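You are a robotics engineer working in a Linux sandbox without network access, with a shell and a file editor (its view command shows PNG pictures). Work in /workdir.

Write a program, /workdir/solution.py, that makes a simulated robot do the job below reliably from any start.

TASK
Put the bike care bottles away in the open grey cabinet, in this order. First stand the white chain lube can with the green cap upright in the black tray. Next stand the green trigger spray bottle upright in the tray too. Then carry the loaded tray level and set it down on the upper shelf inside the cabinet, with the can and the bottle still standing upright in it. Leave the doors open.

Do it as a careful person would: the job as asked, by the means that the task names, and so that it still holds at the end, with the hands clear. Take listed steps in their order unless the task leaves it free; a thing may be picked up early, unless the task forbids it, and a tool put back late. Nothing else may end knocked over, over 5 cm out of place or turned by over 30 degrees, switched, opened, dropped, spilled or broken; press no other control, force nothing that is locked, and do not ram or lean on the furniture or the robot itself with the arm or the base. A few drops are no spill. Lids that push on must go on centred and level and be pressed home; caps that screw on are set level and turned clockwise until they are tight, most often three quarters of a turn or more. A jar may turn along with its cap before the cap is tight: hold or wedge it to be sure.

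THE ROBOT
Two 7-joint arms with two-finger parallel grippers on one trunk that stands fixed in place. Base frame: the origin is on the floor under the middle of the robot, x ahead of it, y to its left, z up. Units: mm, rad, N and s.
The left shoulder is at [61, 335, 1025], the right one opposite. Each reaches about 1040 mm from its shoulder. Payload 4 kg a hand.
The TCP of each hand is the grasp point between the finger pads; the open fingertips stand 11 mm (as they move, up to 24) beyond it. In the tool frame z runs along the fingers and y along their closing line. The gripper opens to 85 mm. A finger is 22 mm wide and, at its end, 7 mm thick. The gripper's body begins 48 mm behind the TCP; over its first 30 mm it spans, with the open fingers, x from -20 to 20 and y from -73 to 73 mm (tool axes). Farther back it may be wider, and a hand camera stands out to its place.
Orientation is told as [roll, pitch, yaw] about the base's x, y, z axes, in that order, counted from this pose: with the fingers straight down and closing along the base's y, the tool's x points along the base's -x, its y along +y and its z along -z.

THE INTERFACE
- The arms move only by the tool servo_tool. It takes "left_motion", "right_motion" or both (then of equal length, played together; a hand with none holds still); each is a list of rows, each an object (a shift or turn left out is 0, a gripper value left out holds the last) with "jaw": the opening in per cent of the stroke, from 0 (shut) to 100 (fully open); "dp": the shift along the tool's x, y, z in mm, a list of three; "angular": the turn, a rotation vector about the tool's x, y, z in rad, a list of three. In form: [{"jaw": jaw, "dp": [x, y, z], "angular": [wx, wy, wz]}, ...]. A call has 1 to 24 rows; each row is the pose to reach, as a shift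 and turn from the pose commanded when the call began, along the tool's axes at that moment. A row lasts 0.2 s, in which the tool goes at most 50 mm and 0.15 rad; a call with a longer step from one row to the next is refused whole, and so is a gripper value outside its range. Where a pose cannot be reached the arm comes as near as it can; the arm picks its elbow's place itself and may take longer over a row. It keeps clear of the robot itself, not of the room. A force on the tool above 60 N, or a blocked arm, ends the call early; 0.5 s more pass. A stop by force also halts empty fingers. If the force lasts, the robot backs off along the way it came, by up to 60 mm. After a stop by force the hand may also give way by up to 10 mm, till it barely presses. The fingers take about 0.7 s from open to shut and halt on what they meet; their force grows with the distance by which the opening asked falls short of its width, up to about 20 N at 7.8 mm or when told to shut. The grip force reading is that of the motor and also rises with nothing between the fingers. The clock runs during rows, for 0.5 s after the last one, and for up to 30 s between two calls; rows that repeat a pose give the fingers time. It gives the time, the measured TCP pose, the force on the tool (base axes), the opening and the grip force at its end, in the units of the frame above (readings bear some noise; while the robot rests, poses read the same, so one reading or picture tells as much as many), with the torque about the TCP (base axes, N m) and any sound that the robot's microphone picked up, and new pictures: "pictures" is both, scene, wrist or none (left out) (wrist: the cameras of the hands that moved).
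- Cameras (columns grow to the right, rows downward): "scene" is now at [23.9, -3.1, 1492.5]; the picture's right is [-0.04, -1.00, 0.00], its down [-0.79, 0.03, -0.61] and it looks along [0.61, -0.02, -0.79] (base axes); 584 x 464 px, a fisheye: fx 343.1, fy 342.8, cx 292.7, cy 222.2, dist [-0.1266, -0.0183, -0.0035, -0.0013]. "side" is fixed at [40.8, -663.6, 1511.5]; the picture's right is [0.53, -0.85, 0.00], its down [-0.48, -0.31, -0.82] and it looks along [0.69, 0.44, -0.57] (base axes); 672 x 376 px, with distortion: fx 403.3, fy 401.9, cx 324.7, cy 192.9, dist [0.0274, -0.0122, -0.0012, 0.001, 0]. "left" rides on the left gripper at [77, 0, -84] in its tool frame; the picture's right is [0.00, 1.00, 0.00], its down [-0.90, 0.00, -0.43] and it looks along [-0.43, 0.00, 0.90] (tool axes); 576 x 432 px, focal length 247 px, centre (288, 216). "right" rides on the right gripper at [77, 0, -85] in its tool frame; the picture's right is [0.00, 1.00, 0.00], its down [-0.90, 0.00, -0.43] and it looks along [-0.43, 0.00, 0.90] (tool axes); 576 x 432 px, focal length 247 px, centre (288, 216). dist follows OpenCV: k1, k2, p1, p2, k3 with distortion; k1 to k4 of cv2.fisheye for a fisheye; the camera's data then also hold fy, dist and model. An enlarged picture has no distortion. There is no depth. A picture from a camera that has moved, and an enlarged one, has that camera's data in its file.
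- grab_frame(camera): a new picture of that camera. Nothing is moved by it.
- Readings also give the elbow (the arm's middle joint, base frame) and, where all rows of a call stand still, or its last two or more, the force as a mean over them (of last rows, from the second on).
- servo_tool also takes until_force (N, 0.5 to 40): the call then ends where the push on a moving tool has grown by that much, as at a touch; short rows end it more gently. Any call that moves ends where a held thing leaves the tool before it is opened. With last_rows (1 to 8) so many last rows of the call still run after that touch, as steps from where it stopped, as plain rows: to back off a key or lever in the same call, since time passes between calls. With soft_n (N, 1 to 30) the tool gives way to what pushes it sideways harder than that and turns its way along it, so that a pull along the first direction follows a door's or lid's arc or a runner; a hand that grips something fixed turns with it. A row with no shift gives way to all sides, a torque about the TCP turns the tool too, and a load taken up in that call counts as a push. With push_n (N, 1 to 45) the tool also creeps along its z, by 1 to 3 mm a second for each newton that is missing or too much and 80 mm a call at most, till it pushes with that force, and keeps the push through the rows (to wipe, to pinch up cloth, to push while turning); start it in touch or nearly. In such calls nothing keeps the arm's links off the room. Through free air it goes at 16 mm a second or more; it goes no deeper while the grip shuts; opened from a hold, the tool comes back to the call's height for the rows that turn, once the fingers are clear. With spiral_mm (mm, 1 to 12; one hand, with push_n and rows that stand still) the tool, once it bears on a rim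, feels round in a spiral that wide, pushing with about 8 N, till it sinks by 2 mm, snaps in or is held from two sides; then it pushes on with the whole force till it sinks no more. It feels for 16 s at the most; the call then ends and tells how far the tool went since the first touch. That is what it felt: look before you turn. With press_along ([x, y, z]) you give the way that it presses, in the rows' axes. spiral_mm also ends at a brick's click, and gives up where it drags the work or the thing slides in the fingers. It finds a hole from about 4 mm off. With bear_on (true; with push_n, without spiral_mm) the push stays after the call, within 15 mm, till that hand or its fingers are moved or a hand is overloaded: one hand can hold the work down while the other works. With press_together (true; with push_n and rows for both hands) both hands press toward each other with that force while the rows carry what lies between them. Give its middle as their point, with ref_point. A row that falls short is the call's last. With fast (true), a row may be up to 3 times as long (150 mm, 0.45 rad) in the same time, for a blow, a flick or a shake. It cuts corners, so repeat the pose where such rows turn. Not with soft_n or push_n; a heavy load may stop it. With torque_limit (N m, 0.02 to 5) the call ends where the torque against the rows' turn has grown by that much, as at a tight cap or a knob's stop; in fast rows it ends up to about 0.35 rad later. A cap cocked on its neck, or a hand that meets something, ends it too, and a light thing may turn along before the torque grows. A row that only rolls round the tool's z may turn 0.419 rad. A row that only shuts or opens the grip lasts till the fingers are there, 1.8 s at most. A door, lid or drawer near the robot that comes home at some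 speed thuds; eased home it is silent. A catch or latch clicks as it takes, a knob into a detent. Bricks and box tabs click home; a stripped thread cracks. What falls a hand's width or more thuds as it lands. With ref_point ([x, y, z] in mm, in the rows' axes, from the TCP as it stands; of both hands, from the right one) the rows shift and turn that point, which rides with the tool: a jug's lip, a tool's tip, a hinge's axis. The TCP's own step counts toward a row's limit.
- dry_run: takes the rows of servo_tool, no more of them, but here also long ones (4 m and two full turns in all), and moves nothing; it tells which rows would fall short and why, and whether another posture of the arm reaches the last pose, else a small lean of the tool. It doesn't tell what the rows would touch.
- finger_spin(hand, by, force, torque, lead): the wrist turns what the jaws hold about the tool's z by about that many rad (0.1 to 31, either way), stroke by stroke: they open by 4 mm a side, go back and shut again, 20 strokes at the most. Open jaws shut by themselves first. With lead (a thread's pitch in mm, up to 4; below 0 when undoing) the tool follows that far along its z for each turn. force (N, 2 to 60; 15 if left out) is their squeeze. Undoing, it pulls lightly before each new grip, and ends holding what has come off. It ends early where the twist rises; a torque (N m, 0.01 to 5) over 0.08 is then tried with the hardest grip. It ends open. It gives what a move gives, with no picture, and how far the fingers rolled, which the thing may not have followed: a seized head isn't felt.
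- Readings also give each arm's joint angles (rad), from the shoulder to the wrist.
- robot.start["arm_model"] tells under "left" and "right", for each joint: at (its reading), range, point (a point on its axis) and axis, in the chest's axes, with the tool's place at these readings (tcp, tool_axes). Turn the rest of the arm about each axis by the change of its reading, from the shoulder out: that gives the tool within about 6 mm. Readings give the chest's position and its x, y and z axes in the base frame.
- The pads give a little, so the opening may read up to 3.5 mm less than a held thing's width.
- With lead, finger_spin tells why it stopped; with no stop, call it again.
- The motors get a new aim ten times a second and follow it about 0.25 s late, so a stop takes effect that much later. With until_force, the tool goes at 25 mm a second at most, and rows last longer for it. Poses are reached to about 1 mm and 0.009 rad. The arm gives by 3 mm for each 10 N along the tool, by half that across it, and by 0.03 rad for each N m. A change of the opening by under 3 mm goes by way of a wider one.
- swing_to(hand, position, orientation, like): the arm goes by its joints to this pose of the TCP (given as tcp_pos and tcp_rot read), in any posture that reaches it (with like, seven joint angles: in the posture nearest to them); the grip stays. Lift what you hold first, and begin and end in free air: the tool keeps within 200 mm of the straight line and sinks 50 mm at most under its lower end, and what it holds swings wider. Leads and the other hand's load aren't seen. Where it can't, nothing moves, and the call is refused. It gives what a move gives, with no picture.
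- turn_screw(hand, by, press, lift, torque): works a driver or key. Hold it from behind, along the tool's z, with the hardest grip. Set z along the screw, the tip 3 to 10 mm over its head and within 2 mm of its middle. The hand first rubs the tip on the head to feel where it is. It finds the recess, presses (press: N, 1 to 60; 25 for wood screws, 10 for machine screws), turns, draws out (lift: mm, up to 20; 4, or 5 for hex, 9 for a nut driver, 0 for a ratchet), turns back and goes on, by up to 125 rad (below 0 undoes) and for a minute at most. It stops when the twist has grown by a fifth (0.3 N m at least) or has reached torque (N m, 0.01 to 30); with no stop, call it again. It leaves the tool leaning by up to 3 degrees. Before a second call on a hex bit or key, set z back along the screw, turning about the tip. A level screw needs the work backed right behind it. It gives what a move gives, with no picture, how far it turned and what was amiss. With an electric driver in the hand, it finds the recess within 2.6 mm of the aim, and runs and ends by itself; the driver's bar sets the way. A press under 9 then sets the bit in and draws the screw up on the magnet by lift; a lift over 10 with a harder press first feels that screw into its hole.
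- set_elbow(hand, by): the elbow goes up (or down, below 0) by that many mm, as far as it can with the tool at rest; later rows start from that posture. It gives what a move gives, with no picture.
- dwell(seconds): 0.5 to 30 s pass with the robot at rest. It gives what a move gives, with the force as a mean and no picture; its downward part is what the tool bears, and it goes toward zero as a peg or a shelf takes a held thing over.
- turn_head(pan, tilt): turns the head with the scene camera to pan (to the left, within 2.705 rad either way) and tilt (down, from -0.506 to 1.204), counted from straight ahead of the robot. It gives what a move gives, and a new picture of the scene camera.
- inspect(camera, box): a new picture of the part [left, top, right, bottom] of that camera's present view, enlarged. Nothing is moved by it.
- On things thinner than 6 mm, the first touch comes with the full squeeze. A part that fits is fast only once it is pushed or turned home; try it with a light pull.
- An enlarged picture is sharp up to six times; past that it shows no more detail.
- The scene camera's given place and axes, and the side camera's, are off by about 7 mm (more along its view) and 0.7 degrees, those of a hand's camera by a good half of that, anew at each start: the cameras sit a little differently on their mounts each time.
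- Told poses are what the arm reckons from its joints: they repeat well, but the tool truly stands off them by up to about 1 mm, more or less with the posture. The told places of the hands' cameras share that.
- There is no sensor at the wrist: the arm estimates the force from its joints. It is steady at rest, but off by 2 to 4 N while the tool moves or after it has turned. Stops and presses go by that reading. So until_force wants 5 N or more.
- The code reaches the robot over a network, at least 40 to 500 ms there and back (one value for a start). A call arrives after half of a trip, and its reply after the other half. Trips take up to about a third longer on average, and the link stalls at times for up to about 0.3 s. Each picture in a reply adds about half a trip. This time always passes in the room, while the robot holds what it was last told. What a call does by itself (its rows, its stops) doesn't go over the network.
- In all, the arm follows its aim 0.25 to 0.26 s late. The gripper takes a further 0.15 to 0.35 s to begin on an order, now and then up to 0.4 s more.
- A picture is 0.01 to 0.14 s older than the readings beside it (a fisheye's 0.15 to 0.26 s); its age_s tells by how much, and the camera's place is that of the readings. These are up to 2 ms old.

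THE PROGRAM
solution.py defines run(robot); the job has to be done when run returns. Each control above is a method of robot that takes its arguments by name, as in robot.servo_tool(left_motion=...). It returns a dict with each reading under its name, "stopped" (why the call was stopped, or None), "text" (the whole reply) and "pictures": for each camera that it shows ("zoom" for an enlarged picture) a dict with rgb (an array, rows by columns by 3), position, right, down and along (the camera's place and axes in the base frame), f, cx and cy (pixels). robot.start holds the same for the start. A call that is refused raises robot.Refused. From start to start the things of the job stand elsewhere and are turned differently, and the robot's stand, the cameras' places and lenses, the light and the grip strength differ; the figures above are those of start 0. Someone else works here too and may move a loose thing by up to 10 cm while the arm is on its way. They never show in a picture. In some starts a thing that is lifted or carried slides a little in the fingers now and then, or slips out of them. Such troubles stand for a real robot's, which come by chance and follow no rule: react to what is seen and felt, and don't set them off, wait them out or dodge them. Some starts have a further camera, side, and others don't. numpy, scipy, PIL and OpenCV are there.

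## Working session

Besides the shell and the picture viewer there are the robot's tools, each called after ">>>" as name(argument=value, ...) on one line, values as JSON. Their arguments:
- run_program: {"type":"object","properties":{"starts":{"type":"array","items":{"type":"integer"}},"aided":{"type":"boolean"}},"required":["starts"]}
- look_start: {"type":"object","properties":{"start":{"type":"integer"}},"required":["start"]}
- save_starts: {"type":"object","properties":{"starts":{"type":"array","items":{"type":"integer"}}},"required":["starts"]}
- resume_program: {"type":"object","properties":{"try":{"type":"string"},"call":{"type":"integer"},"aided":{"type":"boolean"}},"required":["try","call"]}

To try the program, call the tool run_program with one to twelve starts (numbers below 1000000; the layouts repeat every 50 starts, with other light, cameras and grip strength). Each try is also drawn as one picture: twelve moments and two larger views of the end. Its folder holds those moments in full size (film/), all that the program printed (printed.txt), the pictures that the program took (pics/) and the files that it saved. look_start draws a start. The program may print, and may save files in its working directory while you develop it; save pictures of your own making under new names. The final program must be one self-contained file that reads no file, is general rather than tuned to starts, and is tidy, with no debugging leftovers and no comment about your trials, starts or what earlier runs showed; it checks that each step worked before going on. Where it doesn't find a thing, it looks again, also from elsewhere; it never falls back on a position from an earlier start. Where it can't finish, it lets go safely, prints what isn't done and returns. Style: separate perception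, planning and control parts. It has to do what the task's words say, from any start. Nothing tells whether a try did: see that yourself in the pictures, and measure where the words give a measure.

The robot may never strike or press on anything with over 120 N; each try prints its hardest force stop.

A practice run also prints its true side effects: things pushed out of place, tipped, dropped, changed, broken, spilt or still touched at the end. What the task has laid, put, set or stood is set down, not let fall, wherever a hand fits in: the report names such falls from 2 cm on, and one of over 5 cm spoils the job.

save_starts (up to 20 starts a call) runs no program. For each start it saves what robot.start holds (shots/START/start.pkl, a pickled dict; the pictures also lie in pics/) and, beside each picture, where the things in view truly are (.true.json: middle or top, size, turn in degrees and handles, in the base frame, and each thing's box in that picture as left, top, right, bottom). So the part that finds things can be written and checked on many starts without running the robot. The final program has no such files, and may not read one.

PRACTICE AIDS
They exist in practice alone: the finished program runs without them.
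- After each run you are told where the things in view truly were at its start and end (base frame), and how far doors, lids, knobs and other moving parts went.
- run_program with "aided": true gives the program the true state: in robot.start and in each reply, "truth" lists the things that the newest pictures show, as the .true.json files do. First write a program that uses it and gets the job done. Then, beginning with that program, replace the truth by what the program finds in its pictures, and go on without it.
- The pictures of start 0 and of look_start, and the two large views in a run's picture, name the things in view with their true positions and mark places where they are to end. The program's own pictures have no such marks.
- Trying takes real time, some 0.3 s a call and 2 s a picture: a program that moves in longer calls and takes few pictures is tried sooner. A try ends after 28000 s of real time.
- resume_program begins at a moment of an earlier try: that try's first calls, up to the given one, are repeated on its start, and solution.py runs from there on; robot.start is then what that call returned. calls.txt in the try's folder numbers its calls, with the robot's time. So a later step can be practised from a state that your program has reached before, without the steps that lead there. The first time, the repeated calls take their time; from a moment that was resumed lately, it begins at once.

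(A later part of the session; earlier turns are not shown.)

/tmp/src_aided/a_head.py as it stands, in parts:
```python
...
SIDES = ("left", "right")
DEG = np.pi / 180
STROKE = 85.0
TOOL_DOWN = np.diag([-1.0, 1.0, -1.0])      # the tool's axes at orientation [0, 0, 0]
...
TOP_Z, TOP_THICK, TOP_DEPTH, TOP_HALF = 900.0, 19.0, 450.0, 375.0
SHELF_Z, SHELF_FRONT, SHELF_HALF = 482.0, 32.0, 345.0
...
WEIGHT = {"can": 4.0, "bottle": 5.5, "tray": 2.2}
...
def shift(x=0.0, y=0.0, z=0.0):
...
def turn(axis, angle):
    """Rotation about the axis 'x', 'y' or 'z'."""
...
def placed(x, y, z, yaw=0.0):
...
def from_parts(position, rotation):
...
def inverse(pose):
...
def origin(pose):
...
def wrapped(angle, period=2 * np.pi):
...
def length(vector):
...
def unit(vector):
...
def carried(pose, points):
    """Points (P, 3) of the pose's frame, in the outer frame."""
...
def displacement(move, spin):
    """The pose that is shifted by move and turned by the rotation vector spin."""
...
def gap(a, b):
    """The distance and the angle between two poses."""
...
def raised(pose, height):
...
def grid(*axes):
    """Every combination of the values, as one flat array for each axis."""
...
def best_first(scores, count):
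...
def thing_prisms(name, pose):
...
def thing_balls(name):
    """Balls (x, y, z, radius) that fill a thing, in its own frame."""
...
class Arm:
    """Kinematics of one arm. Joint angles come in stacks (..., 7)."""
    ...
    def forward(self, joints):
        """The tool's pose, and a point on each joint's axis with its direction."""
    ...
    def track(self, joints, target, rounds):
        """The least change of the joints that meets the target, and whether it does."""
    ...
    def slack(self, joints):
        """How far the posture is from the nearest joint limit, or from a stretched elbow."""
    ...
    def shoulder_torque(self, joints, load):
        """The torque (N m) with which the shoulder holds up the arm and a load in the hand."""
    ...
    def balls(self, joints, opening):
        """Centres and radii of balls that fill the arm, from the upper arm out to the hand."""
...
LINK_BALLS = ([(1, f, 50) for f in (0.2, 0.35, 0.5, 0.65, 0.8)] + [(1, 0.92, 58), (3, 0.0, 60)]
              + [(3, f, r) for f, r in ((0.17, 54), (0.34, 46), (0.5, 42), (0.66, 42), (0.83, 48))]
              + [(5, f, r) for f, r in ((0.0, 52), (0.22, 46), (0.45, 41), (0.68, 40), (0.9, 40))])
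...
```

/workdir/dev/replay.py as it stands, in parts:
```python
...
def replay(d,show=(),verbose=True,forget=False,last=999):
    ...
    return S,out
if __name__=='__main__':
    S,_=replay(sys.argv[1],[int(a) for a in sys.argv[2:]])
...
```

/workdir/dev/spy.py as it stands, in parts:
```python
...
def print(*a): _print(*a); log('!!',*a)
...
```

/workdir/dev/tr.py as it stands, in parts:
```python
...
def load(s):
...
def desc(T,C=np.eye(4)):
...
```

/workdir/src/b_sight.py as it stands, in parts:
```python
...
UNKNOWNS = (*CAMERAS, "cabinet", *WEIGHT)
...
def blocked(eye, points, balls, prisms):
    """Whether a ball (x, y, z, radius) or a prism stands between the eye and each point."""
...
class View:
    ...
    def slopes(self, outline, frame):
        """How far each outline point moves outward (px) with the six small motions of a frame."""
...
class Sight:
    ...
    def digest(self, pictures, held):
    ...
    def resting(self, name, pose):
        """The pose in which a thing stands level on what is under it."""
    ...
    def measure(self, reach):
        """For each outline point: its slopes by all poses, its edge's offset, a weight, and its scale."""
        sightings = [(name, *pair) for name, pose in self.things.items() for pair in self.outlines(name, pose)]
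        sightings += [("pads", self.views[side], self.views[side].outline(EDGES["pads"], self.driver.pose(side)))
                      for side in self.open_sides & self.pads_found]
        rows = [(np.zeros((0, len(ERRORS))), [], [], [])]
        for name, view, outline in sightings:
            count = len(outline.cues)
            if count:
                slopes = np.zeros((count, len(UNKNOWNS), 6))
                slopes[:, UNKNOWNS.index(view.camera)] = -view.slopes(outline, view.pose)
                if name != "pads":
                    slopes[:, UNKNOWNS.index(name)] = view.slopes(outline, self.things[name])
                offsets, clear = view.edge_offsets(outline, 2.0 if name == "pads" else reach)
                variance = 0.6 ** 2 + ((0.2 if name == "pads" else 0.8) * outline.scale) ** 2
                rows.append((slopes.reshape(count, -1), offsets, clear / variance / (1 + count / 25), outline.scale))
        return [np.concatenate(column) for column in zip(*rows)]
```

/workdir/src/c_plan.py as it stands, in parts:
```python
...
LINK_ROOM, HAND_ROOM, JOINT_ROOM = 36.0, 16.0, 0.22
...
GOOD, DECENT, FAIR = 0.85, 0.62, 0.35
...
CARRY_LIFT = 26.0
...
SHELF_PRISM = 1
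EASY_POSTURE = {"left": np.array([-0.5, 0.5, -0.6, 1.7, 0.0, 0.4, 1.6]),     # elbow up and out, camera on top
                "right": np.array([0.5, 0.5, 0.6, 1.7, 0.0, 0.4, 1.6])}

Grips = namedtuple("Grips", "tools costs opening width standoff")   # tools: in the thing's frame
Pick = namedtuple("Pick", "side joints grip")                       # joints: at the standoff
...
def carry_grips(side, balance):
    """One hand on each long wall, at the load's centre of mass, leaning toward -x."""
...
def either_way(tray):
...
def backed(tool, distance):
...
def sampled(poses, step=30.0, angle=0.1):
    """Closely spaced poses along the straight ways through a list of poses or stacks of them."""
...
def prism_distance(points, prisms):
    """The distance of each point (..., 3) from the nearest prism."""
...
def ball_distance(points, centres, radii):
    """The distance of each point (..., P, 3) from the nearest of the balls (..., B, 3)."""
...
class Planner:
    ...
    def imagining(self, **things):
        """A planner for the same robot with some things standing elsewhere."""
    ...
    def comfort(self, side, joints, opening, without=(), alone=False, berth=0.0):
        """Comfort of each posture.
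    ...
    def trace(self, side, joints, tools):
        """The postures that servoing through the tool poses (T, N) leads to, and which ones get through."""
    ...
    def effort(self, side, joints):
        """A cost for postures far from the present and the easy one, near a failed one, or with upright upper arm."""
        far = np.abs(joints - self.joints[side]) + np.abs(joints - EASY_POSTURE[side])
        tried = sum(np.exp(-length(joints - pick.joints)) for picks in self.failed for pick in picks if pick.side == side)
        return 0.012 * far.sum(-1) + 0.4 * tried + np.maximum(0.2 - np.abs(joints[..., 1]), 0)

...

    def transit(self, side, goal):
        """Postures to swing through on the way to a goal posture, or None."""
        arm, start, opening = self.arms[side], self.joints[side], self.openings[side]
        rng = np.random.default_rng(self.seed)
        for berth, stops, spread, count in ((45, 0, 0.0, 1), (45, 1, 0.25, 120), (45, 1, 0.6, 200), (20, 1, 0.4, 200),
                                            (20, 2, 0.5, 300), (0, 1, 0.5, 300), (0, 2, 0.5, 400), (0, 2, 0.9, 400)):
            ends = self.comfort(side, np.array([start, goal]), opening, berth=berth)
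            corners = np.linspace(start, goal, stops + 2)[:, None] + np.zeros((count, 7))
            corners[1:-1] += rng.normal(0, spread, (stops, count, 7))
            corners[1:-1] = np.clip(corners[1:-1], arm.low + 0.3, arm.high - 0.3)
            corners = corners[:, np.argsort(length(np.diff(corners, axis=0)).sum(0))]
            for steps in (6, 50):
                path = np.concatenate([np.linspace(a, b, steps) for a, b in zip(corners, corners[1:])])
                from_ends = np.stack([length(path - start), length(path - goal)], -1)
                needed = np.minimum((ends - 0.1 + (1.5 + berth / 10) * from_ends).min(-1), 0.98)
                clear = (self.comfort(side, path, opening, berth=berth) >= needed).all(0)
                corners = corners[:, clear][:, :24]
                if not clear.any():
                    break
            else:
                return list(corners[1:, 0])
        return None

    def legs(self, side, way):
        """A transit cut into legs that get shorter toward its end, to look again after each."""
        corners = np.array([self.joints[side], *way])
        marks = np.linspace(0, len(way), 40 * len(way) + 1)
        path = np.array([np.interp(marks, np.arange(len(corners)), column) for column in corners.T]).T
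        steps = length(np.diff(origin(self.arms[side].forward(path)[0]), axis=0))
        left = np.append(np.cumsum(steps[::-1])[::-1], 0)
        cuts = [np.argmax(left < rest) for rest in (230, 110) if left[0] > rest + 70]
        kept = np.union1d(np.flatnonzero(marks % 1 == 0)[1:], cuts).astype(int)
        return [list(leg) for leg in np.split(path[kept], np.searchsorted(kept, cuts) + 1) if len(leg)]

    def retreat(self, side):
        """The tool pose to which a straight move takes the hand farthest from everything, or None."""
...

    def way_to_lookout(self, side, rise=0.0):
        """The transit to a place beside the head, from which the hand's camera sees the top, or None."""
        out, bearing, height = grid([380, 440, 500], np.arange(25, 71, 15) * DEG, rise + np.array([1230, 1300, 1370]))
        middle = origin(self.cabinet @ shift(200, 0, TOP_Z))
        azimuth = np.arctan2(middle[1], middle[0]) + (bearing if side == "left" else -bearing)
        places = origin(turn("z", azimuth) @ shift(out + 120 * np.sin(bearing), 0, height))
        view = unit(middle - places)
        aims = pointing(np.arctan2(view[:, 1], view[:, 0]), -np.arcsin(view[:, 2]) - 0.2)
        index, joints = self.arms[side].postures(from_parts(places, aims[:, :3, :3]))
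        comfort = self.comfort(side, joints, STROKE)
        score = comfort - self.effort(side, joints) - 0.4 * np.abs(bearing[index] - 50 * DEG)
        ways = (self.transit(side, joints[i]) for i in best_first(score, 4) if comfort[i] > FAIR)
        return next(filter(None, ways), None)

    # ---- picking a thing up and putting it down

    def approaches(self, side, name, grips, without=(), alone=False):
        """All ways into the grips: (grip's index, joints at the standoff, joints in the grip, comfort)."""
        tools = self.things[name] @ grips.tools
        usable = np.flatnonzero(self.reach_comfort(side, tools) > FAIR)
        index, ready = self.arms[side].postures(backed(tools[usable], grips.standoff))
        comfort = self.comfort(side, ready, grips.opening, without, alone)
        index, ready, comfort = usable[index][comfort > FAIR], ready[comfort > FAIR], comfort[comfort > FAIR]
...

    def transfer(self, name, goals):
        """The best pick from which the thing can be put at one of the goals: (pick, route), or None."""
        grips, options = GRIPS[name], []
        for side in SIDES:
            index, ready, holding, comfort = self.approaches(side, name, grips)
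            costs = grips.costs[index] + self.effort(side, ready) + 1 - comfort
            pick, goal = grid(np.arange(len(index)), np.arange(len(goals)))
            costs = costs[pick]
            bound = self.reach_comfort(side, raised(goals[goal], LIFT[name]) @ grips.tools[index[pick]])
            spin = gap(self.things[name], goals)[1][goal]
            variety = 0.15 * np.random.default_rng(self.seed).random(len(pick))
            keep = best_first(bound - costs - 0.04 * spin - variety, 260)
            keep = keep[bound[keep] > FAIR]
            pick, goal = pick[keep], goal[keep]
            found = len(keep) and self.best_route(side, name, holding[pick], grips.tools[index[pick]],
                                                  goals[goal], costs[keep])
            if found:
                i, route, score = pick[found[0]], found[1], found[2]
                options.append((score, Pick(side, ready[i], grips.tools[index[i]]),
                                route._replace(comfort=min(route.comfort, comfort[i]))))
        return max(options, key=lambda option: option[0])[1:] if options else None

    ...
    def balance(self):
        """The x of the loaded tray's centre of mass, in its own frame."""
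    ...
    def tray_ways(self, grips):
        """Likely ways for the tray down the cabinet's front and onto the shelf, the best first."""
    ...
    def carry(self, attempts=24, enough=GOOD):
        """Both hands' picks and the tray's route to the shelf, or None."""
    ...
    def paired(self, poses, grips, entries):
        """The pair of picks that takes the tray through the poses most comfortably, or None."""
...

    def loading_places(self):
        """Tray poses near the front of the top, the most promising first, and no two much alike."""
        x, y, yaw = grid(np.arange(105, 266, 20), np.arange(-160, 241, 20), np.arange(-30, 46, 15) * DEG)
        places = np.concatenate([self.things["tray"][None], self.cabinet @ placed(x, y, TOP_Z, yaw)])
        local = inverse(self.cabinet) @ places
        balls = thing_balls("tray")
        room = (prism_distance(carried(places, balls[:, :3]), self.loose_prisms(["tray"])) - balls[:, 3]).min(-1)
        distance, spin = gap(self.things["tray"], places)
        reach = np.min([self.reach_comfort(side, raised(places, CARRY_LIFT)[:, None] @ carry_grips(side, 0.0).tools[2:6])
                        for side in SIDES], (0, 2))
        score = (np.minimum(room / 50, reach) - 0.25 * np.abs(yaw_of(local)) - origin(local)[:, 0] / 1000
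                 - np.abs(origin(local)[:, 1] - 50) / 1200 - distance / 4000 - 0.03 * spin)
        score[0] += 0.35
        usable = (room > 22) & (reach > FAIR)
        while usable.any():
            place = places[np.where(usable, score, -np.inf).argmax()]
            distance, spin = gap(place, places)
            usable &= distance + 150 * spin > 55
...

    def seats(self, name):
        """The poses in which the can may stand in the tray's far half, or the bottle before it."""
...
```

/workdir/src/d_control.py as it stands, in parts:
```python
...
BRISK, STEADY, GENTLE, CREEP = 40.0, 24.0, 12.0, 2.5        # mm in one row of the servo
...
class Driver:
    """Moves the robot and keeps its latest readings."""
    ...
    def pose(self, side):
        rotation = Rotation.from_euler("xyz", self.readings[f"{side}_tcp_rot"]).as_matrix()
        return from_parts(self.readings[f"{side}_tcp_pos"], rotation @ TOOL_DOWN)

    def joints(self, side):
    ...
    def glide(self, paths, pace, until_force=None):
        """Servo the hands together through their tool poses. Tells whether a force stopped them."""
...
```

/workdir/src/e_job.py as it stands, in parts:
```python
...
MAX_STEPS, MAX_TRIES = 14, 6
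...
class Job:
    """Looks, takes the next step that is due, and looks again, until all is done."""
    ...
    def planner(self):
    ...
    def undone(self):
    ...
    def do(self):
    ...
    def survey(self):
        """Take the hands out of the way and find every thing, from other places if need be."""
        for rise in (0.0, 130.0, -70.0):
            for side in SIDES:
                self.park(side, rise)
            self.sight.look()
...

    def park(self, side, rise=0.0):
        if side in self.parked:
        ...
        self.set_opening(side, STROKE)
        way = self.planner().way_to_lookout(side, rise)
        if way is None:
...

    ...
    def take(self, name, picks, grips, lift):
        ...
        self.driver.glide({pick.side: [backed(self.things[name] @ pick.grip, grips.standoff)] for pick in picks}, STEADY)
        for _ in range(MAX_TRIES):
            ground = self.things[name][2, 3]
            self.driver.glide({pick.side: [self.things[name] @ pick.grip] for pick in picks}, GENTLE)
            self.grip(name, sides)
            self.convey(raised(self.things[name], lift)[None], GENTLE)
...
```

View /workdir/runs/017_start50/film.png

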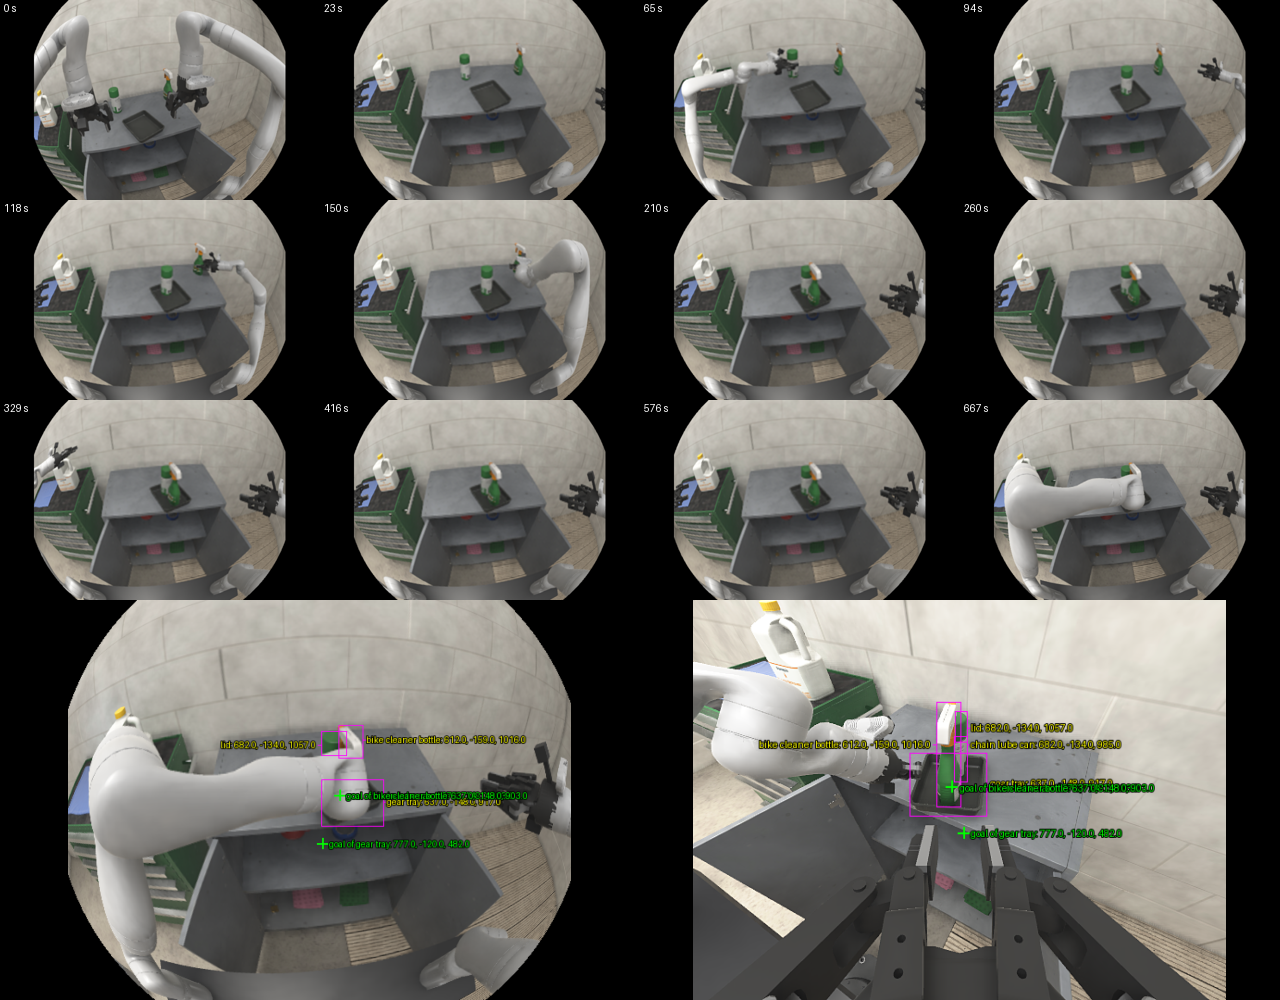

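```bash
cd /workdir && export OMP_NUM_THREADS=1 OPENBLAS_NUM_THREADS=1 && grep -n -i swing runs/017_start50/calls.txt | cut -c1-260 | sed -n '26,44p'; cat > dev/state.py <<'E'
import sys,os; sys.path.insert(0,'/workdir')
from mont import mont
for f in ('src/a_head.py','dev/tr.py','src/b_sight.py','src/c_plan.py','src/d_control.py','src/e_job.py'): exec(compile(open('/workdir/'+f).read(),f,'exec'))
class FakeRobot: pass
def state(d,k):
    r=pickle.load(open(f'/workdir/runs/{d}/look{k:03d}.pkl','rb')); R=FakeRobot(); R.start=load(int(d.split('start')[-1])%50)[0]
    J=Job(R); J.driver.readings.update(r['readings']); J.things.update(r['after']); S=J.sight; S.clutter=r['clutter']
    b=r['before']; S.mounts.update(b['mounts']); S.pads_found=b['pads']
    r['pictures']={c:{**p,'rgb':cv2.imdecode(p['rgb'],1)} for c,p in r['pics'].items()}
    return J,r
def redo(d,k):
    J,r=state(d,k); S=J.sight; S.things.clear(); S.things.update(r['guess']); S.known=r['before']['known']; S.covariance=r['before']['cov']
    S.digest(r['pictures'],r['held']); return J,r
exec('def overlay'+open('/workdir/dev/replay.py').read().split('def overlay')[1].split('def err')[0])
E
cat > /tmp/t1.py <<'E'
exec(open('/workdir/dev/state.py').read())
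for k in (2,13,21,29,30,31,34,36):
    J,r=state('017_start50',k); print(k,J.driver.joints('left'),J.driver.joints('right'),desc(J.driver.pose('right')),J.driver.readings['right_elbow'])
J,r=state('017_start50',34); P=J.planner(); c=P.carry()
for s in SIDES: print(s,c.picks[s].joints,[P.comfort(s,c.picks[s].joints[None],26,berth=b) for b in(45,20,0)])
print(P.arms['right'].low,P.arms['right'].high)
E
python /tmp/t1.py
```

```text
151:151 193.4 s swing_to
155:155 196.3 s swing_to
156:156 198.4 s swing_to
157:157 200.4 s swing_to
158:158 202.2 s swing_to
159:159 204.3 s swing_to
160:160 206.3 s swing_to
161:161 208.3 s swing_to
162:162 210.2 s swing_to
167:167 226.3 s swing_to
168:168 229.1 s swing_to
169:169 231.6 s swing_to
170:170 234.1 s swing_to
174:174 236.3 s swing_to
178:178 239.1 s swing_to
188:188 250.3 s swing_to
189:189 253.1 s swing_to
190:190 257.9 s swing_to
192:192 260.4 s swing_to
2 [-1.65  0.41 -0.87  1.63 -0.92  1.66  1.94] [-2.44  0.59 -1.3   1.64 -0.67  1.7   1.83] (258.6 -539.6 1230.3 40.8) [-122.0, -471.0, 1377.0]
13 [-1.87  0.82 -1.59  1.63 -0.48  1.28  1.52] [-2.44  0.59 -1.3   1.64 -0.67  1.7   1.83] (259.0 -539.3 1230.2 41.0) [-122.0, -471.0, 1377.0]
21 [-1.87  0.81 -1.59  1.63 -0.47  1.29  1.52] [-2.45  0.53 -1.41  1.43 -0.69  1.81  1.61] (261.7 -537.8 1300.2 41.3) [-105.9, -453.0, 1392.0]
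29 [-1.87  0.81 -1.59  1.63 -0.47  1.29  1.52] [ 0.68  0.58 -0.13  2.1  -1.32 -1.08  0.54] (594.4 -157.1 982.8 -14.2) [241.1, -189.9, 1378.1]
30 [-1.87  0.81 -1.59  1.63 -0.47  1.29  1.52] [ 2.3  -0.66 -0.27  2.18 -0.66 -1.71  1.22] (103.3 -249.9 1633.3 -103.0) [236.9, -518.1, 1357.0]
31 [-1.87  0.81 -1.59  1.63 -0.47  1.29  1.52] [ 2.59  0.53 -2.51  2.16 -0.88  1.49  1.69] (299.0 -344.8 1230.4 27.1) [-111.2, -205.0, 1389.1]
34 [ 0.36  0.98 -1.26  1.47 -1.48 -1.53  1.02] [ 2.59  0.53 -2.51  2.16 -0.88  1.5   1.69] (299.3 -345.1 1230.1 26.9) [-110.0, -205.9, 1389.0]
36 [-1.87  0.82 -1.59  1.64 -0.47  1.28  1.51] [ 2.59  0.53 -2.51  2.16 -0.88  1.5   1.69] (299.2 -345.0 1230.2 27.0) [-110.0, -205.9, 1389.0]
left [ 0.43  0.83 -0.99  1.48 -1.66 -1.31  1.02] [array([-1.16]), array([0.41]), array([1.])]
right [-0.13  0.38  0.    1.98  1.8  -0.52 -1.55] [array([-1.28]), array([0.28]), array([1.])]
[-3.05 -2.2  -3.05  0.03 -3.05 -2.04 -3.05] [3.05 2.2  3.05 2.53 3.05 2.04 3.05]
```

```bash
cd /workdir && export OMP_NUM_THREADS=1 OPENBLAS_NUM_THREADS=1 && sed -n '143,152p' runs/017_start50/calls.txt; cat > /tmp/t2.py <<'E'
exec(open('/workdir/dev/state.py').read())
J,r=state('017_start50',29); D=J.driver
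for s in SIDES:
    for q in (EASY_POSTURE[s],EASY_POSTURE['left']):
        t,p,_=D.arms[s].forward(q); print(s,q,'elbow',p[3],'tcp',origin(t),'z',t[:3,2],'x',t[:3,0])
arm=D.arms['right']; q=D.joints('right')
def go(q,T):
    for t in sampled([arm.forward(q)[0],T],10): q=arm.track(q,t,3)[0]
    return q
q=go(q,backed(D.pose('right'),105)); D.readings['right_joint angles']=q; D.readings['right_grip_width']=85
J.failed=[[]]; T=J.planner().retreat('right'); q=go(q,T); D.readings['right_joint angles']=q; print(q)
way=J.planner().way_to_lookout('right'); print(np.array(way))
for a,b in zip([q]+way,way):
    for f in np.linspace(0,1,5): x=a+(b-a)*f; print(x,origin(arm.forward(x)[0]))
E
python /tmp/t2.py
```

```text
143 177.2 s inspect
144 177.4 s grab_frame
145 177.6 s grab_frame
146 179.2 s servo_tool
147 182.0 s servo_tool
148 183.7 s servo_tool
149 187.5 s swing_to
150 189.6 s swing_to
151 193.4 s swing_to
152 193.5 s inspect
left [-0.5  0.5 -0.6  1.7  0.   0.4  1.6] elbow [ 231.26  430.7  1395.68] tcp [672.91 293.01 995.84] z [ 0.57 -0.24 -0.78] x [-0.06 -0.97  0.25]
left [-0.5  0.5 -0.6  1.7  0.   0.4  1.6] elbow [ 231.26  430.7  1395.68] tcp [672.91 293.01 995.84] z [ 0.57 -0.24 -0.78] x [-0.06 -0.97  0.25]
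right [0.5 0.5 0.6 1.7 0.  0.4 1.6] elbow [ 242.69 -237.64 1392.16] tcp [ 684.73 -362.45  988.5 ] z [ 0.57 -0.24 -0.78] x [ 0.02  0.96 -0.29]
right [-0.5  0.5 -0.6  1.7  0.   0.4  1.6] elbow [ 230.87 -431.03 1395.62] tcp [ 672.51 -293.65  995.61] z [ 0.57  0.24 -0.78] x [-0.06  0.97  0.25]
[ 0.92  0.51 -0.25  2.03 -1.64 -1.29  0.68]
[[-0.9   0.4  -1.67  1.34 -1.29  0.27  1.11]
 [-2.44  0.6  -1.32  1.65 -0.67  1.69  1.82]]
[ 0.92  0.51 -0.25  2.03 -1.64 -1.29  0.68] [ 501.93  -77.34 1022.63]
[ 0.47  0.48 -0.6   1.86 -1.55 -0.9   0.79] [ 562.75   11.12 1030.38]
[ 0.01  0.45 -0.96  1.68 -1.46 -0.51  0.9 ] [ 618.41   65.   1164.29]
[-0.44  0.42 -1.31  1.51 -1.38 -0.12  1.  ] [ 628.93   45.37 1375.53]
[-0.9   0.4  -1.67  1.34 -1.29  0.27  1.11] [ 552.62  -21.96 1580.99]
[-0.9   0.4  -1.67  1.34 -1.29  0.27  1.11] [ 552.62  -21.96 1580.99]
[-1.28  0.45 -1.58  1.42 -1.13  0.63  1.29] [ 598.96 -191.52 1493.47]
[-1.67  0.5  -1.49  1.49 -0.98  0.98  1.47] [ 559.08 -364.35 1390.79]
[-2.05  0.55 -1.41  1.57 -0.82  1.33  1.64] [ 434.77 -493.29 1295.76]
[-2.44  0.6  -1.32  1.65 -0.67  1.69  1.82] [ 261.3  -538.22 1230.  ]
```

```bash
cd /workdir && export OMP_NUM_THREADS=1 OPENBLAS_NUM_THREADS=1 && python - <<'E'
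s=open('src/c_plan.py').read()
a=s.index('EASY_POSTURE = {'); b=s.index('Grips = namedtuple')
s=s[:a]+'''EASY_POSTURE = np.array([-0.5, 0.5, -0.4, 1.6, 0.0, 0.0, 0.6])      # of either arm: elbow up and out, camera on top
HEAD, GAZE = np.array([24.0, 0.0, 1492.0]), np.array([-0.2, 0.0, 0.98])     # GAZE: past the fingers, in the tool frame

'''+s[b:]
s=s.replace("EASY_POSTURE[side]","EASY_POSTURE")
a=s.index('    def transit(self'); b=s.index('    def legs(self')
s=s[:a]+'''    def transit(self, side, goal):
        """Postures to swing through on the way to a goal posture, or None."""
        arm, start, rng = self.arms[side], self.joints[side], np.random.default_rng(self.seed)
        ends = np.array([start, goal])
        for berth, count in ((45, 0), (45, 120), (20, 160), (0, 200), (0, 400)):
            scatter = rng.uniform(0.1, 0.7, (count, 1)) * rng.normal(size=(count, 7))
            stops = np.clip(start + rng.beta(0.6, 0.6, (count, 1)) * (goal - start) + scatter, arm.low + 0.3, arm.high - 0.3)
            stops = np.vstack([ends, stops[np.abs(stops[:, 1]) > 0.15]])
            firsts = np.flatnonzero(self.clear_swings(side, start, stops, ends, berth))
            lasts = np.flatnonzero(self.clear_swings(side, stops, goal, ends, berth))
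            first, last = grid(firsts, lasts)
            ways = np.stack([stops[0 * first], stops[first], stops[last], stops[0 * last + 1]], 1)
            strides = length(np.diff(ways, axis=1))
            costs = (strides + 0.3 * (strides > 0)).sum(1)
            tried = best_first(-costs - 1.5 * rng.random(len(costs)) * (strides[:, 1] > 0), 200)
            clear = tried[self.clear_swings(side, ways[tried, 1], ways[tried, 2], ends, berth)]
            if len(clear):
                best = clear[costs[clear].argmin()]
                return list(ways[best, 1:][strides[best] > 0]) or [goal]
        return None

    def clear_swings(self, side, starts, goals, ends, berth):
        """Which swings have room all the way; near the transit's ends, no more is asked than there is."""
        starts, goals = np.broadcast_arrays(starts, goals)
        at_ends = self.comfort(side, ends, self.openings[side], berth=berth)
        clear = np.ones(len(starts), bool)
        for steps in (4, 11, 47):
            if clear.any():
                path = np.linspace(starts[clear], goals[clear], steps)
                needed = np.minimum((at_ends - 0.1 + (1.5 + berth / 10) * length(path[..., None, :] - ends)).min(-1), 0.98)
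                clear[clear] = (self.comfort(side, path, self.openings[side], berth=berth) >= needed).all(0)
        return clear

'''+s[b:]
a=s.index('    def way_to_lookout'); b=s.index('    # ---- picking a thing up')
s=s[:a]+'''    def way_to_lookout(self, side, elsewhere=False):
        """The transit to a posture that leaves the head a free view while the hand's camera sees the top, or None."""
        arm, outward = self.arms[side], 1 if side == "left" else -1
        joints = EASY_POSTURE + np.random.default_rng(self.seed).normal(0, 0.65, (12000, 7))
        joints = joints[arm.slack(joints) > 0.3]
        tools = arm.forward(joints)[0]
        view = origin(self.cabinet @ shift(200, 60 * outward, TOP_Z + 50)) - origin(tools)
        aim = np.arccos(np.clip((unit(view) * (tools[:, :3, :3] @ GAZE)).sum(1), -1, 1))
        aside = outward * origin(inverse(self.cabinet) @ tools)[:, 1]
        score = (-np.maximum(aim - 0.25, 0) - np.abs(length(view) - 560) / 1000 - np.maximum(400 - aside, 0) / 400
                 + 0.3 * tools[:, 2, 0] - 2 * self.effort(side, joints))
        if elsewhere:
            score -= gap(arm.forward(self.joints[side])[0], tools)[0] < 150
        keep = best_first(score, 300)
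        joints, comfort = joints[keep], self.comfort(side, joints[keep], STROKE, berth=80.0)
        sights = carried(self.cabinet, origin(shift(*grid([0, 400], np.linspace(-340, 340, 5), [TOP_Z, TOP_Z + 200]))))
        lines = np.linspace(HEAD, sights, 16)
        centres, radii = arm.balls(joints, STROKE)
        hiding = (ball_distance(lines[:, :, None] + 0 * centres[:, 0], centres, radii) < 25).any(0).mean(0)
        ranked = best_first(score[keep] + comfort - 3 * hiding, 4)
        return next(filter(None, (self.transit(side, joints[i]) for i in ranked if comfort[i] > FAIR)), None)

'''+s[b:]
s=s.replace('''        lines = np.linspace(HEAD, sights, 16)
        centres, radii = arm.balls(joints, STROKE)
        hiding = (ball_distance(lines[:, :, None] + 0 * centres[:, 0], centres, radii) < 25).any(0).mean(0)
''','''        centres, radii = arm.balls(joints, STROKE)
        hiding = np.array([blocked(HEAD, sights, np.column_stack([balls, radii + 25]), ()).mean() for balls in centres])
''')
open('src/c_plan.py','w').write(s)
s=open('src/e_job.py').read()
s=s.replace('''        for rise in (0.0, 130.0, -70.0):
            for side in SIDES:
                self.park(side, rise)''','''        for attempt in range(3):
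            for side in SIDES:
                self.park(side, elsewhere=attempt > 0)''')
s=s.replace("def park(self, side, rise=0.0):","def park(self, side, elsewhere):").replace("way_to_lookout(side, rise)","way_to_lookout(side, elsewhere)")
s=s.replace('''        for _ in range(MAX_TRIES):
            ground = self.things[name][2, 3]
            self.driver.glide({pick.side: [self.things[name] @ pick.grip] for pick in picks}, GENTLE)
''','''        facing = {side: self.driver.pose(side)[:3, :3] for side in sides}
        for _ in range(MAX_TRIES):
            ground = self.things[name][2, 3]
            self.driver.glide({pick.side: [from_parts(origin(self.things[name] @ pick.grip), facing[pick.side])]
                               for pick in picks}, GENTLE)
''')
open('src/e_job.py','w').write(s)
s=open('src/b_sight.py').read()
s=s.replace('''                    slopes[:, UNKNOWNS.index(name)] = view.slopes(outline, self.things[name])
''','''                    slopes[:, UNKNOWNS.index(name)] = view.slopes(outline, self.things[name])
                    slopes[:, UNKNOWNS.index("can"), 5] = 0             # it is round
''')
open('src/b_sight.py','w').write(s)
E
cat > dev/sim.py <<'E'
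"""offline kinematic run of the whole job: python dev/sim.py seed starts..."""
exec(open('/workdir/dev/state.py').read())
def clutter_of(s):
    f=f'/tmp/clut{s}.pkl'
    if not os.path.exists(f):
        R=FakeRobot(); R.start=load(s)[0]; S=RealSight(Driver(R)); S.aim_head=lambda:None; S.find_cabinet(); S.find_clutter()
        pickle.dump([(load(s)[1]['cabinet']@inverse(S.things['cabinet'])@p,h,r) for p,h,r in S.clutter],open(f,'wb'))
    return pickle.load(open(f,'rb'))
RealSight=Sight
class Sight:
    def __init__(self,d): self.driver=d; self.things={}; self.clutter=[]; self.n=0
    def find_cabinet(self): self.things.update(self.driver.robot.world)
    def look(self,held=()):
        self.n+=1; R=self.driver.robot
        for n in WEIGHT:
            if n not in held: self.things[n]=RealSight.resting(self,n,self.things[n])
        if 'bottle' in held and R.align:   # the fingers turn the bottle part of the way
            side=[s for s in SIDES if R.width[s]==60][0]; z=(inverse(self.things['bottle'])@self.driver.pose(side))[:3,2]
            self.things['bottle']=self.things['bottle']@turn('z',R.align*wrapped(np.arctan2(z[1],z[0]),np.pi)); R.align=0
    def find_clutter(self): self.clutter=self.driver.robot.clutter
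    def sees(self,n): return True
    def misses(self,n): return False
class Robot:
    class Refused(Exception): pass
    def __init__(self,s,seed):
        self.start,self.world=load(s); self.clutter=clutter_of(s); self.arms={h:Arm(self.start,h) for h in SIDES}; self.rng=np.random.default_rng(seed*100+s)
        self.q={h:np.array(self.start[h+'_joint angles']) for h in SIDES}; self.width=dict.fromkeys(SIDES,85.); self.swung=0; self.swings=0; self.align=0; self.trail=[]
        if seed:
            C=self.world['cabinet']
            for n in WEIGHT:
                for _ in range(200):
                    T=shift(*self.rng.uniform(-70,70,2))@self.world[n]@turn('z',self.rng.normal(0,.4)); b=thing_balls(n); p=carried(T,b[:,:3]); l=carried(inverse(C),p)
                    if (np.abs(l[:,:2]-[225,0])+b[:,3:]<[220,370]).all() and (prism_distance(p,[x for m in WEIGHT if m!=n for x in thing_prisms(m,self.world[m])])-b[:,3]).min()>25: self.world[n]=T; break
    def reply(self,stopped=None):
        r={'stopped':stopped}
        for h in SIDES:
            T=self.arms[h].forward(self.q[h])[0]; r.update({h+'_tcp_pos':origin(T),h+'_tcp_rot':Rotation.from_matrix(T[:3,:3]@TOOL_DOWN).as_euler('xyz'),h+'_joint angles':self.q[h],h+'_grip_width':self.width[h]})
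        return r
    def swing_to(self,hand,position,orientation,like):
        self.swung+=length(self.q[hand]-like); self.swings+=1; self.q[hand]=np.array(like); self.trail.append((hand,self.q[hand])); return self.reply()
    def servo_tool(self,until_force=None,**m):
        for k,rows in m.items():
            h=k[:-7]; a=self.arms[h]; T0=a.forward(self.q[h])[0]
            for r in rows:
                if 'jaw' in r:
                    if r['jaw']==0:
                        n=min(WEIGHT,key=lambda n:prism_distance(origin(T0)[None],thing_prisms(n,self.job.things[n]))[0]); self.width[h]=dict(can=65,bottle=60,tray=6)[n]
                        if n=='bottle': self.align=self.rng.uniform(0,.5)
                    else: self.width[h]=r['jaw']*.85
                else:
                    T=T0@displacement(r['dp'],r['angular'])
                    if until_force and T[2,3]<T0[2,3]+(rows[-1] and (T0@displacement(rows[-1]['dp'],rows[-1]['angular']))[2,3]-T0[2,3])+11.5 and abs(self.job.things[self.job.held][2,3]-(T0[2,3]-T[2,3])-(SHELF_Z if T0[2,3]<800 else TOP_Z+2))<8: hit=True; break
                    self.q[h]=a.track(self.q[h],T,4)[0]
            else: hit=False
        return self.reply('force' if hit else None)
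def simulate(s,seed=0,verbose=False):
    R=Robot(s,seed); J=R.job=Job(R); J.driver.readings.update(R.reply()); notes=[]; t=time.time()
    global print
    keep=print; print=lambda *a:notes.append(' '.join(map(str,a)))
    olds={n:getattr(Planner,n) for n in('carry','transfer','loading_place')}; plans=[]
    def spy(n):
        def f(P,*a):
            r=olds[n](P,*a)
            if n=='carry' and not a: plans.append('carry %.2f %s'%(r.route.comfort,desc(r.route.poses[-1],P.cabinet)) if r else 'carry -')
            if n=='transfer' and J.picks==[] and sys._getframe(1).f_code.co_name=='move': plans.append('%s %s %.2f'%(a[0],r[0].side[0],r[1].comfort) if r else a[0]+' -')
            return r
        return f
    for n in olds: setattr(Planner,n,spy(n))
    try: J.do()
    except (Failure,Setback) as e: notes.append('STOP %s'%e)
    finally:
        print=keep
        for n in olds: setattr(Planner,n,olds[n])
    print('%2d %s %3.0fs looks %d swings %d/%.0f'%(s,'ok  ' if not J.undone() else 'FAIL',time.time()-t,J.sight.n,R.swings,R.swung),' | '.join(plans[:6]),*notes[:4],flush=True)
    return J,R
if __name__=='__main__':
    for s in sys.argv[2:]: simulate(int(s),int(sys.argv[1]))
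E
(python dev/sim.py 0 0 1 2 > /tmp/a.txt 2>&1 & python dev/sim.py 0 3 4 16 > /tmp/b.txt 2>&1; wait); cat /tmp/a.txt /tmp/b.txt
```

```text
 0 ok    17s looks 27 swings 24/23 can l 1.00 | bottle r 1.00 | carry 0.70 (146.4 155.0 482.0 10.0)
 1 FAIL  65s looks 2 swings 3/6  STOP there is no place at which the tray can be loaded
 2 ok    31s looks 34 swings 37/28 tray l 0.74 | can l 1.00 | bottle l 1.00 | carry 0.71 (154.4 155.0 482.0 10.0)
 3 ok    63s looks 34 swings 34/30 tray r 1.00 | can l 1.00 | bottle r 1.00 | carry 0.67 (146.4 140.0 482.0 10.0)
 4 ok    19s looks 27 swings 24/18 can l 1.00 | bottle r 1.00 | carry 0.81 (146.4 35.0 482.0 -10.0)
16 ok    43s looks 34 swings 41/29 tray l 1.00 | can r 1.00 | bottle r 1.00 | carry 0.62 (146.4 20.0 482.0 10.0)
```

```bash
cd /workdir && export OMP_NUM_THREADS=1 OPENBLAS_NUM_THREADS=1 && cat > /tmp/t3.py <<'E'
exec(open('/workdir/dev/sim.py').read().split("if __name__")[0])
s=int(sys.argv[1]); R=Robot(s,int(sys.argv[2])); J=R.job=Job(R); J.driver.readings.update(R.reply()); J.sight.find_cabinet(); J.survey(); C=J.things['cabinet']
print(*[n+desc(J.things[n],C) for n in WEIGHT]); print([(origin(inverse(C)@p)[:2]-h[:2],h[1]*2) for p,h,r in J.sight.clutter])
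for h in SIDES: print(h,J.driver.joints(h),desc(J.driver.pose(h),C),J.driver.pose(h)[:3,2])
P=J.planner()
for place in itertools.islice(P.loading_places(),10):
    out=[desc(place,C)]; p=P
    for name in ("tray","can","bottle"):
        goals = either_way(place) if name == "tray" else p.seats(name)
        plan=p.transfer(name,goals); out.append(plan and '%s %.2f'%(plan[0].side[0],plan[1].comfort)); p=p.imagining(**{name:goals[0]})
    c=p.carry(12,DECENT); print(*out,c and ('%.2f'%c.route.comfort,desc(c.route.poses[-1],C)))
E
python /tmp/t3.py 1 0; cat /tmp/m4.py | head -30
```

```text
can(120.0 311.0 900.0 0.0) bottle(227.5 -197.2 900.0 122.0) tray(179.0 87.0 900.0 -58.0)
[(array([ 237., -165.]), np.float64(114.0)), (array([246., 159.]), np.float64(129.0))]
left [-0.77  0.29 -0.7   0.85 -0.37  1.5   0.09] (41.3 438.5 1357.9 7.8) [ 0.54 -0.45 -0.71]
right [-0.46 -0.17  0.49  1.71 -0.68  1.41  0.57] (-152.7 -354.7 1221.2 -34.2) [ 0.65  0.26 -0.72]
(105.0 60.0 900.0 0.0) l 1.00 r 1.00 r 0.93 None
(105.0 0.0 900.0 0.0) l 0.99 r 1.00 r 1.00 None
(165.0 60.0 900.0 0.0) l 1.00 r 1.00 r 1.00 None
(105.0 120.0 900.0 0.0) l 1.00 r 1.00 r 1.00 None
(105.0 40.0 900.0 -15.0) l 1.00 r 1.00 r 0.41 None
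(105.0 40.0 900.0 15.0) r 1.00 r 1.00 r 1.00 None
(105.0 100.0 900.0 -15.0) l 1.00 r 1.00 r 0.92 None
(165.0 0.0 900.0 0.0) r 1.00 r 1.00 r 1.00 None
(165.0 120.0 900.0 0.0) l 1.00 r 1.00 r 1.00 None
(105.0 100.0 900.0 15.0) l 1.00 r 1.00 r 1.00 None
exec(open('solution.py').read())
for s in map(int,sys.argv[1:]):
    st,th=load(s); arms={h:Arm(st,h) for h in SIDES}; C=th['cabinet']
    J={h:np.array(st[h+'_joint angles']) for h in SIDES}
    P=Planner(arms,J,{h:85. for h in SIDES},{'cabinet':C},[],0); out=[]
    for h in SIDES:
        r=P.retreat(h); w=P.way_to_lookout(h); out.append((h[0],w and len(w))); 
        if w: J[h]=w[-1]
    cl=[prism(C@shift(288,-100),(-48,48),(-48,48),(482,510),48),prism(C@shift(240,130),(-58,58),(-70,70),(482,600),58)]
    P=Planner(arms,J,{h:85. for h in SIDES},th,cl,0); t=time.time()
    place=P.loading_place(); dt=time.time()-t
    if place is None: print(s,out,'NO PLACE',{n:desc(th[n],C) for n in WEIGHT},flush=True); continue
    for n in ('tray','can','bottle'):
        goals=either_way(place) if n=='tray' else P.seats(n)
        if n!='tray' or not np.allclose(place,th['tray']):
            r=P.transfer(n,goals); w=P.transit(r[0].side,r[0].joints)
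            out.append((n,r[0].side[0],round(float(r[1].comfort),2),w and len(w)))
        P=P.imagining(**{n:goals[0]})
    c=P.carry()
    print(s,desc(place,C),'%.0fs'%dt,*out,'carry %.2f'%c.route.comfort,flush=True)
```

```bash
cd /workdir && export OMP_NUM_THREADS=1 OPENBLAS_NUM_THREADS=1 && cat > /tmp/t4.py <<'E'
exec(open('/workdir/dev/sim.py').read().split("if __name__")[0])
s=int(sys.argv[1]); R=Robot(s,0); J=R.job=Job(R); J.driver.readings.update(R.reply()); J.sight.find_cabinet(); J.survey(); C=J.things['cabinet']
P=J.planner(); p=P.imagining(tray=C@placed(*map(float,sys.argv[2:4]),900,float(sys.argv[4])*DEG))
for n in('can','bottle'): p=p.imagining(**{n:p.seats(n)[0]})
grips = {side: carry_grips(side, p.balance()) for side in SIDES}; start=p.things['tray']
entries = {side: p.approaches(side, "tray", grips[side], ("can", "bottle"), alone=True) for side in SIDES}
print([len(e[0]) for e in entries.values()])
def why(side,q):
    arm=p.arms[side]; c,r=arm.balls(q,26); wished=np.where(np.arange(len(r)) < len(LINK_BALLS) - 2, LINK_ROOM, HAND_ROOM)
    d=np.array([(prism_distance(c,[x])-r)/wished for x in p.fixed]); d[:,len(LINK_BALLS):len(LINK_BALLS)+2]+=.6
    i,j=np.unravel_index(d.argmin(),d.shape)
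    return 'prism%d ball%d %.2f slack %.2f(q%d) torque %.1f'%(i,j,d.min(),arm.slack(q)/JOINT_ROOM,np.minimum(q-arm.low,arm.high-q).argmin()+1,arm.shoulder_torque(q,5.85))
for way in p.tray_ways(grips)[:int(sys.argv[5])]:
    poses=[start, raised(start, CARRY_LIFT), *way]; trays=sampled(poses); print(desc(way[0],C),desc(way[-1],C),end=' ')
    r=p.paired(poses,grips,entries); print(r and r.route.comfort)
    for side in SIDES:
        index, ready, holding, comfort = entries[side]
        tools = trays[:, None] @ grips[side].tools[index]
        tools = np.concatenate([tools, sampled([tools[-1], backed(tools[-1], grips[side].standoff)])[1:]])
        path,th=p.trace(side,holding,tools)
        if not th.any(): print('    ',side,'none through'); continue
        c=p.comfort(side,path[:,th],26,WEIGHT,True); k=c.min(0).argmax(); t=c[:,k].argmin()
        print('    ',side,th.sum(),'best %.2f'%c[t,k],'lean',16+4*index[th][k],'at',desc(trays[min(t,len(trays)-1)],C),why(side,path[t,th][k]),'entry %.2f'%comfort[th][k])
E
python /tmp/t4.py 1 105 60 0 8
```

```text
[178, 191]
(-154.2 180.0 926.0 45.0) (170.5 80.0 482.0 30.0) None
     left 75 best 1.00 lean 36 at (105.0 60.0 900.0 0.0) prism0 ball18 1.03 slack 3.85(q4) torque 22.7 entry 1.00
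     right 146 best 0.69 lean 44 at (-154.2 180.0 825.0 45.0) prism13 ball4 3.18 slack 0.69(q4) torque 17.9 entry 1.00
(-154.2 180.0 926.0 45.0) (170.5 65.0 482.0 30.0) None
     left 74 best 1.00 lean 36 at (105.0 60.0 900.0 0.0) prism0 ball18 1.03 slack 3.85(q4) torque 22.7 entry 1.00
     right 146 best 0.69 lean 44 at (-154.2 180.0 825.0 45.0) prism13 ball4 3.18 slack 0.69(q4) torque 17.9 entry 1.00
(-154.2 180.0 926.0 45.0) (170.5 95.0 482.0 30.0) None
     left 74 best 1.00 lean 36 at (105.0 60.0 900.0 0.0) prism0 ball18 1.03 slack 3.85(q4) torque 22.7 entry 1.00
     right 145 best 0.69 lean 44 at (-154.2 180.0 825.0 45.0) prism13 ball4 3.18 slack 0.69(q4) torque 17.9 entry 1.00
(-154.2 160.0 926.0 45.0) (170.5 50.0 482.0 30.0) None
     left 76 best 0.95 lean 36 at (170.5 50.0 508.0 30.0) prism0 ball10 0.95 slack 2.86(q2) torque 30.0 entry 1.00
     right 139 best 0.57 lean 44 at (-154.2 160.0 825.0 45.0) prism13 ball3 3.68 slack 0.57(q4) torque 17.7 entry 1.00
(-154.2 160.0 926.0 45.0) (170.5 80.0 482.0 30.0) None
     left 75 best 1.00 lean 36 at (105.0 60.0 900.0 0.0) prism0 ball18 1.03 slack 3.85(q4) torque 22.7 entry 1.00
     right 140 best 0.57 lean 44 at (-154.2 160.0 825.0 45.0) prism13 ball3 3.68 slack 0.57(q4) torque 17.7 entry 1.00
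(-154.2 200.0 926.0 45.0) (170.5 95.0 482.0 30.0) None
     left 75 best 0.96 lean 36 at (-136.2 200.0 758.3 45.0) prism13 ball12 4.06 slack 0.96(q4) torque 17.0 entry 1.00
     right 148 best 0.83 lean 44 at (-154.2 200.0 825.0 45.0) prism13 ball4 2.70 slack 0.83(q4) torque 18.1 entry 1.00
(-154.2 160.0 926.0 45.0) (170.5 65.0 482.0 30.0) None
     left 74 best 1.00 lean 36 at (105.0 60.0 900.0 0.0) prism0 ball18 1.03 slack 3.85(q4) torque 22.7 entry 1.00
     right 143 best 0.57 lean 44 at (-154.2 160.0 825.0 45.0) prism13 ball3 3.68 slack 0.57(q4) torque 17.7 entry 1.00
(-154.2 160.0 926.0 45.0) (170.5 95.0 482.0 30.0) None
     left 74 best 1.00 lean 36 at (105.0 60.0 900.0 0.0) prism0 ball18 1.03 slack 3.85(q4) torque 22.7 entry 1.00
     right 141 best 0.57 lean 44 at (-154.2 160.0 825.0 45.0) prism13 ball3 3.68 slack 0.57(q4) torque 17.7 entry 1.00
```

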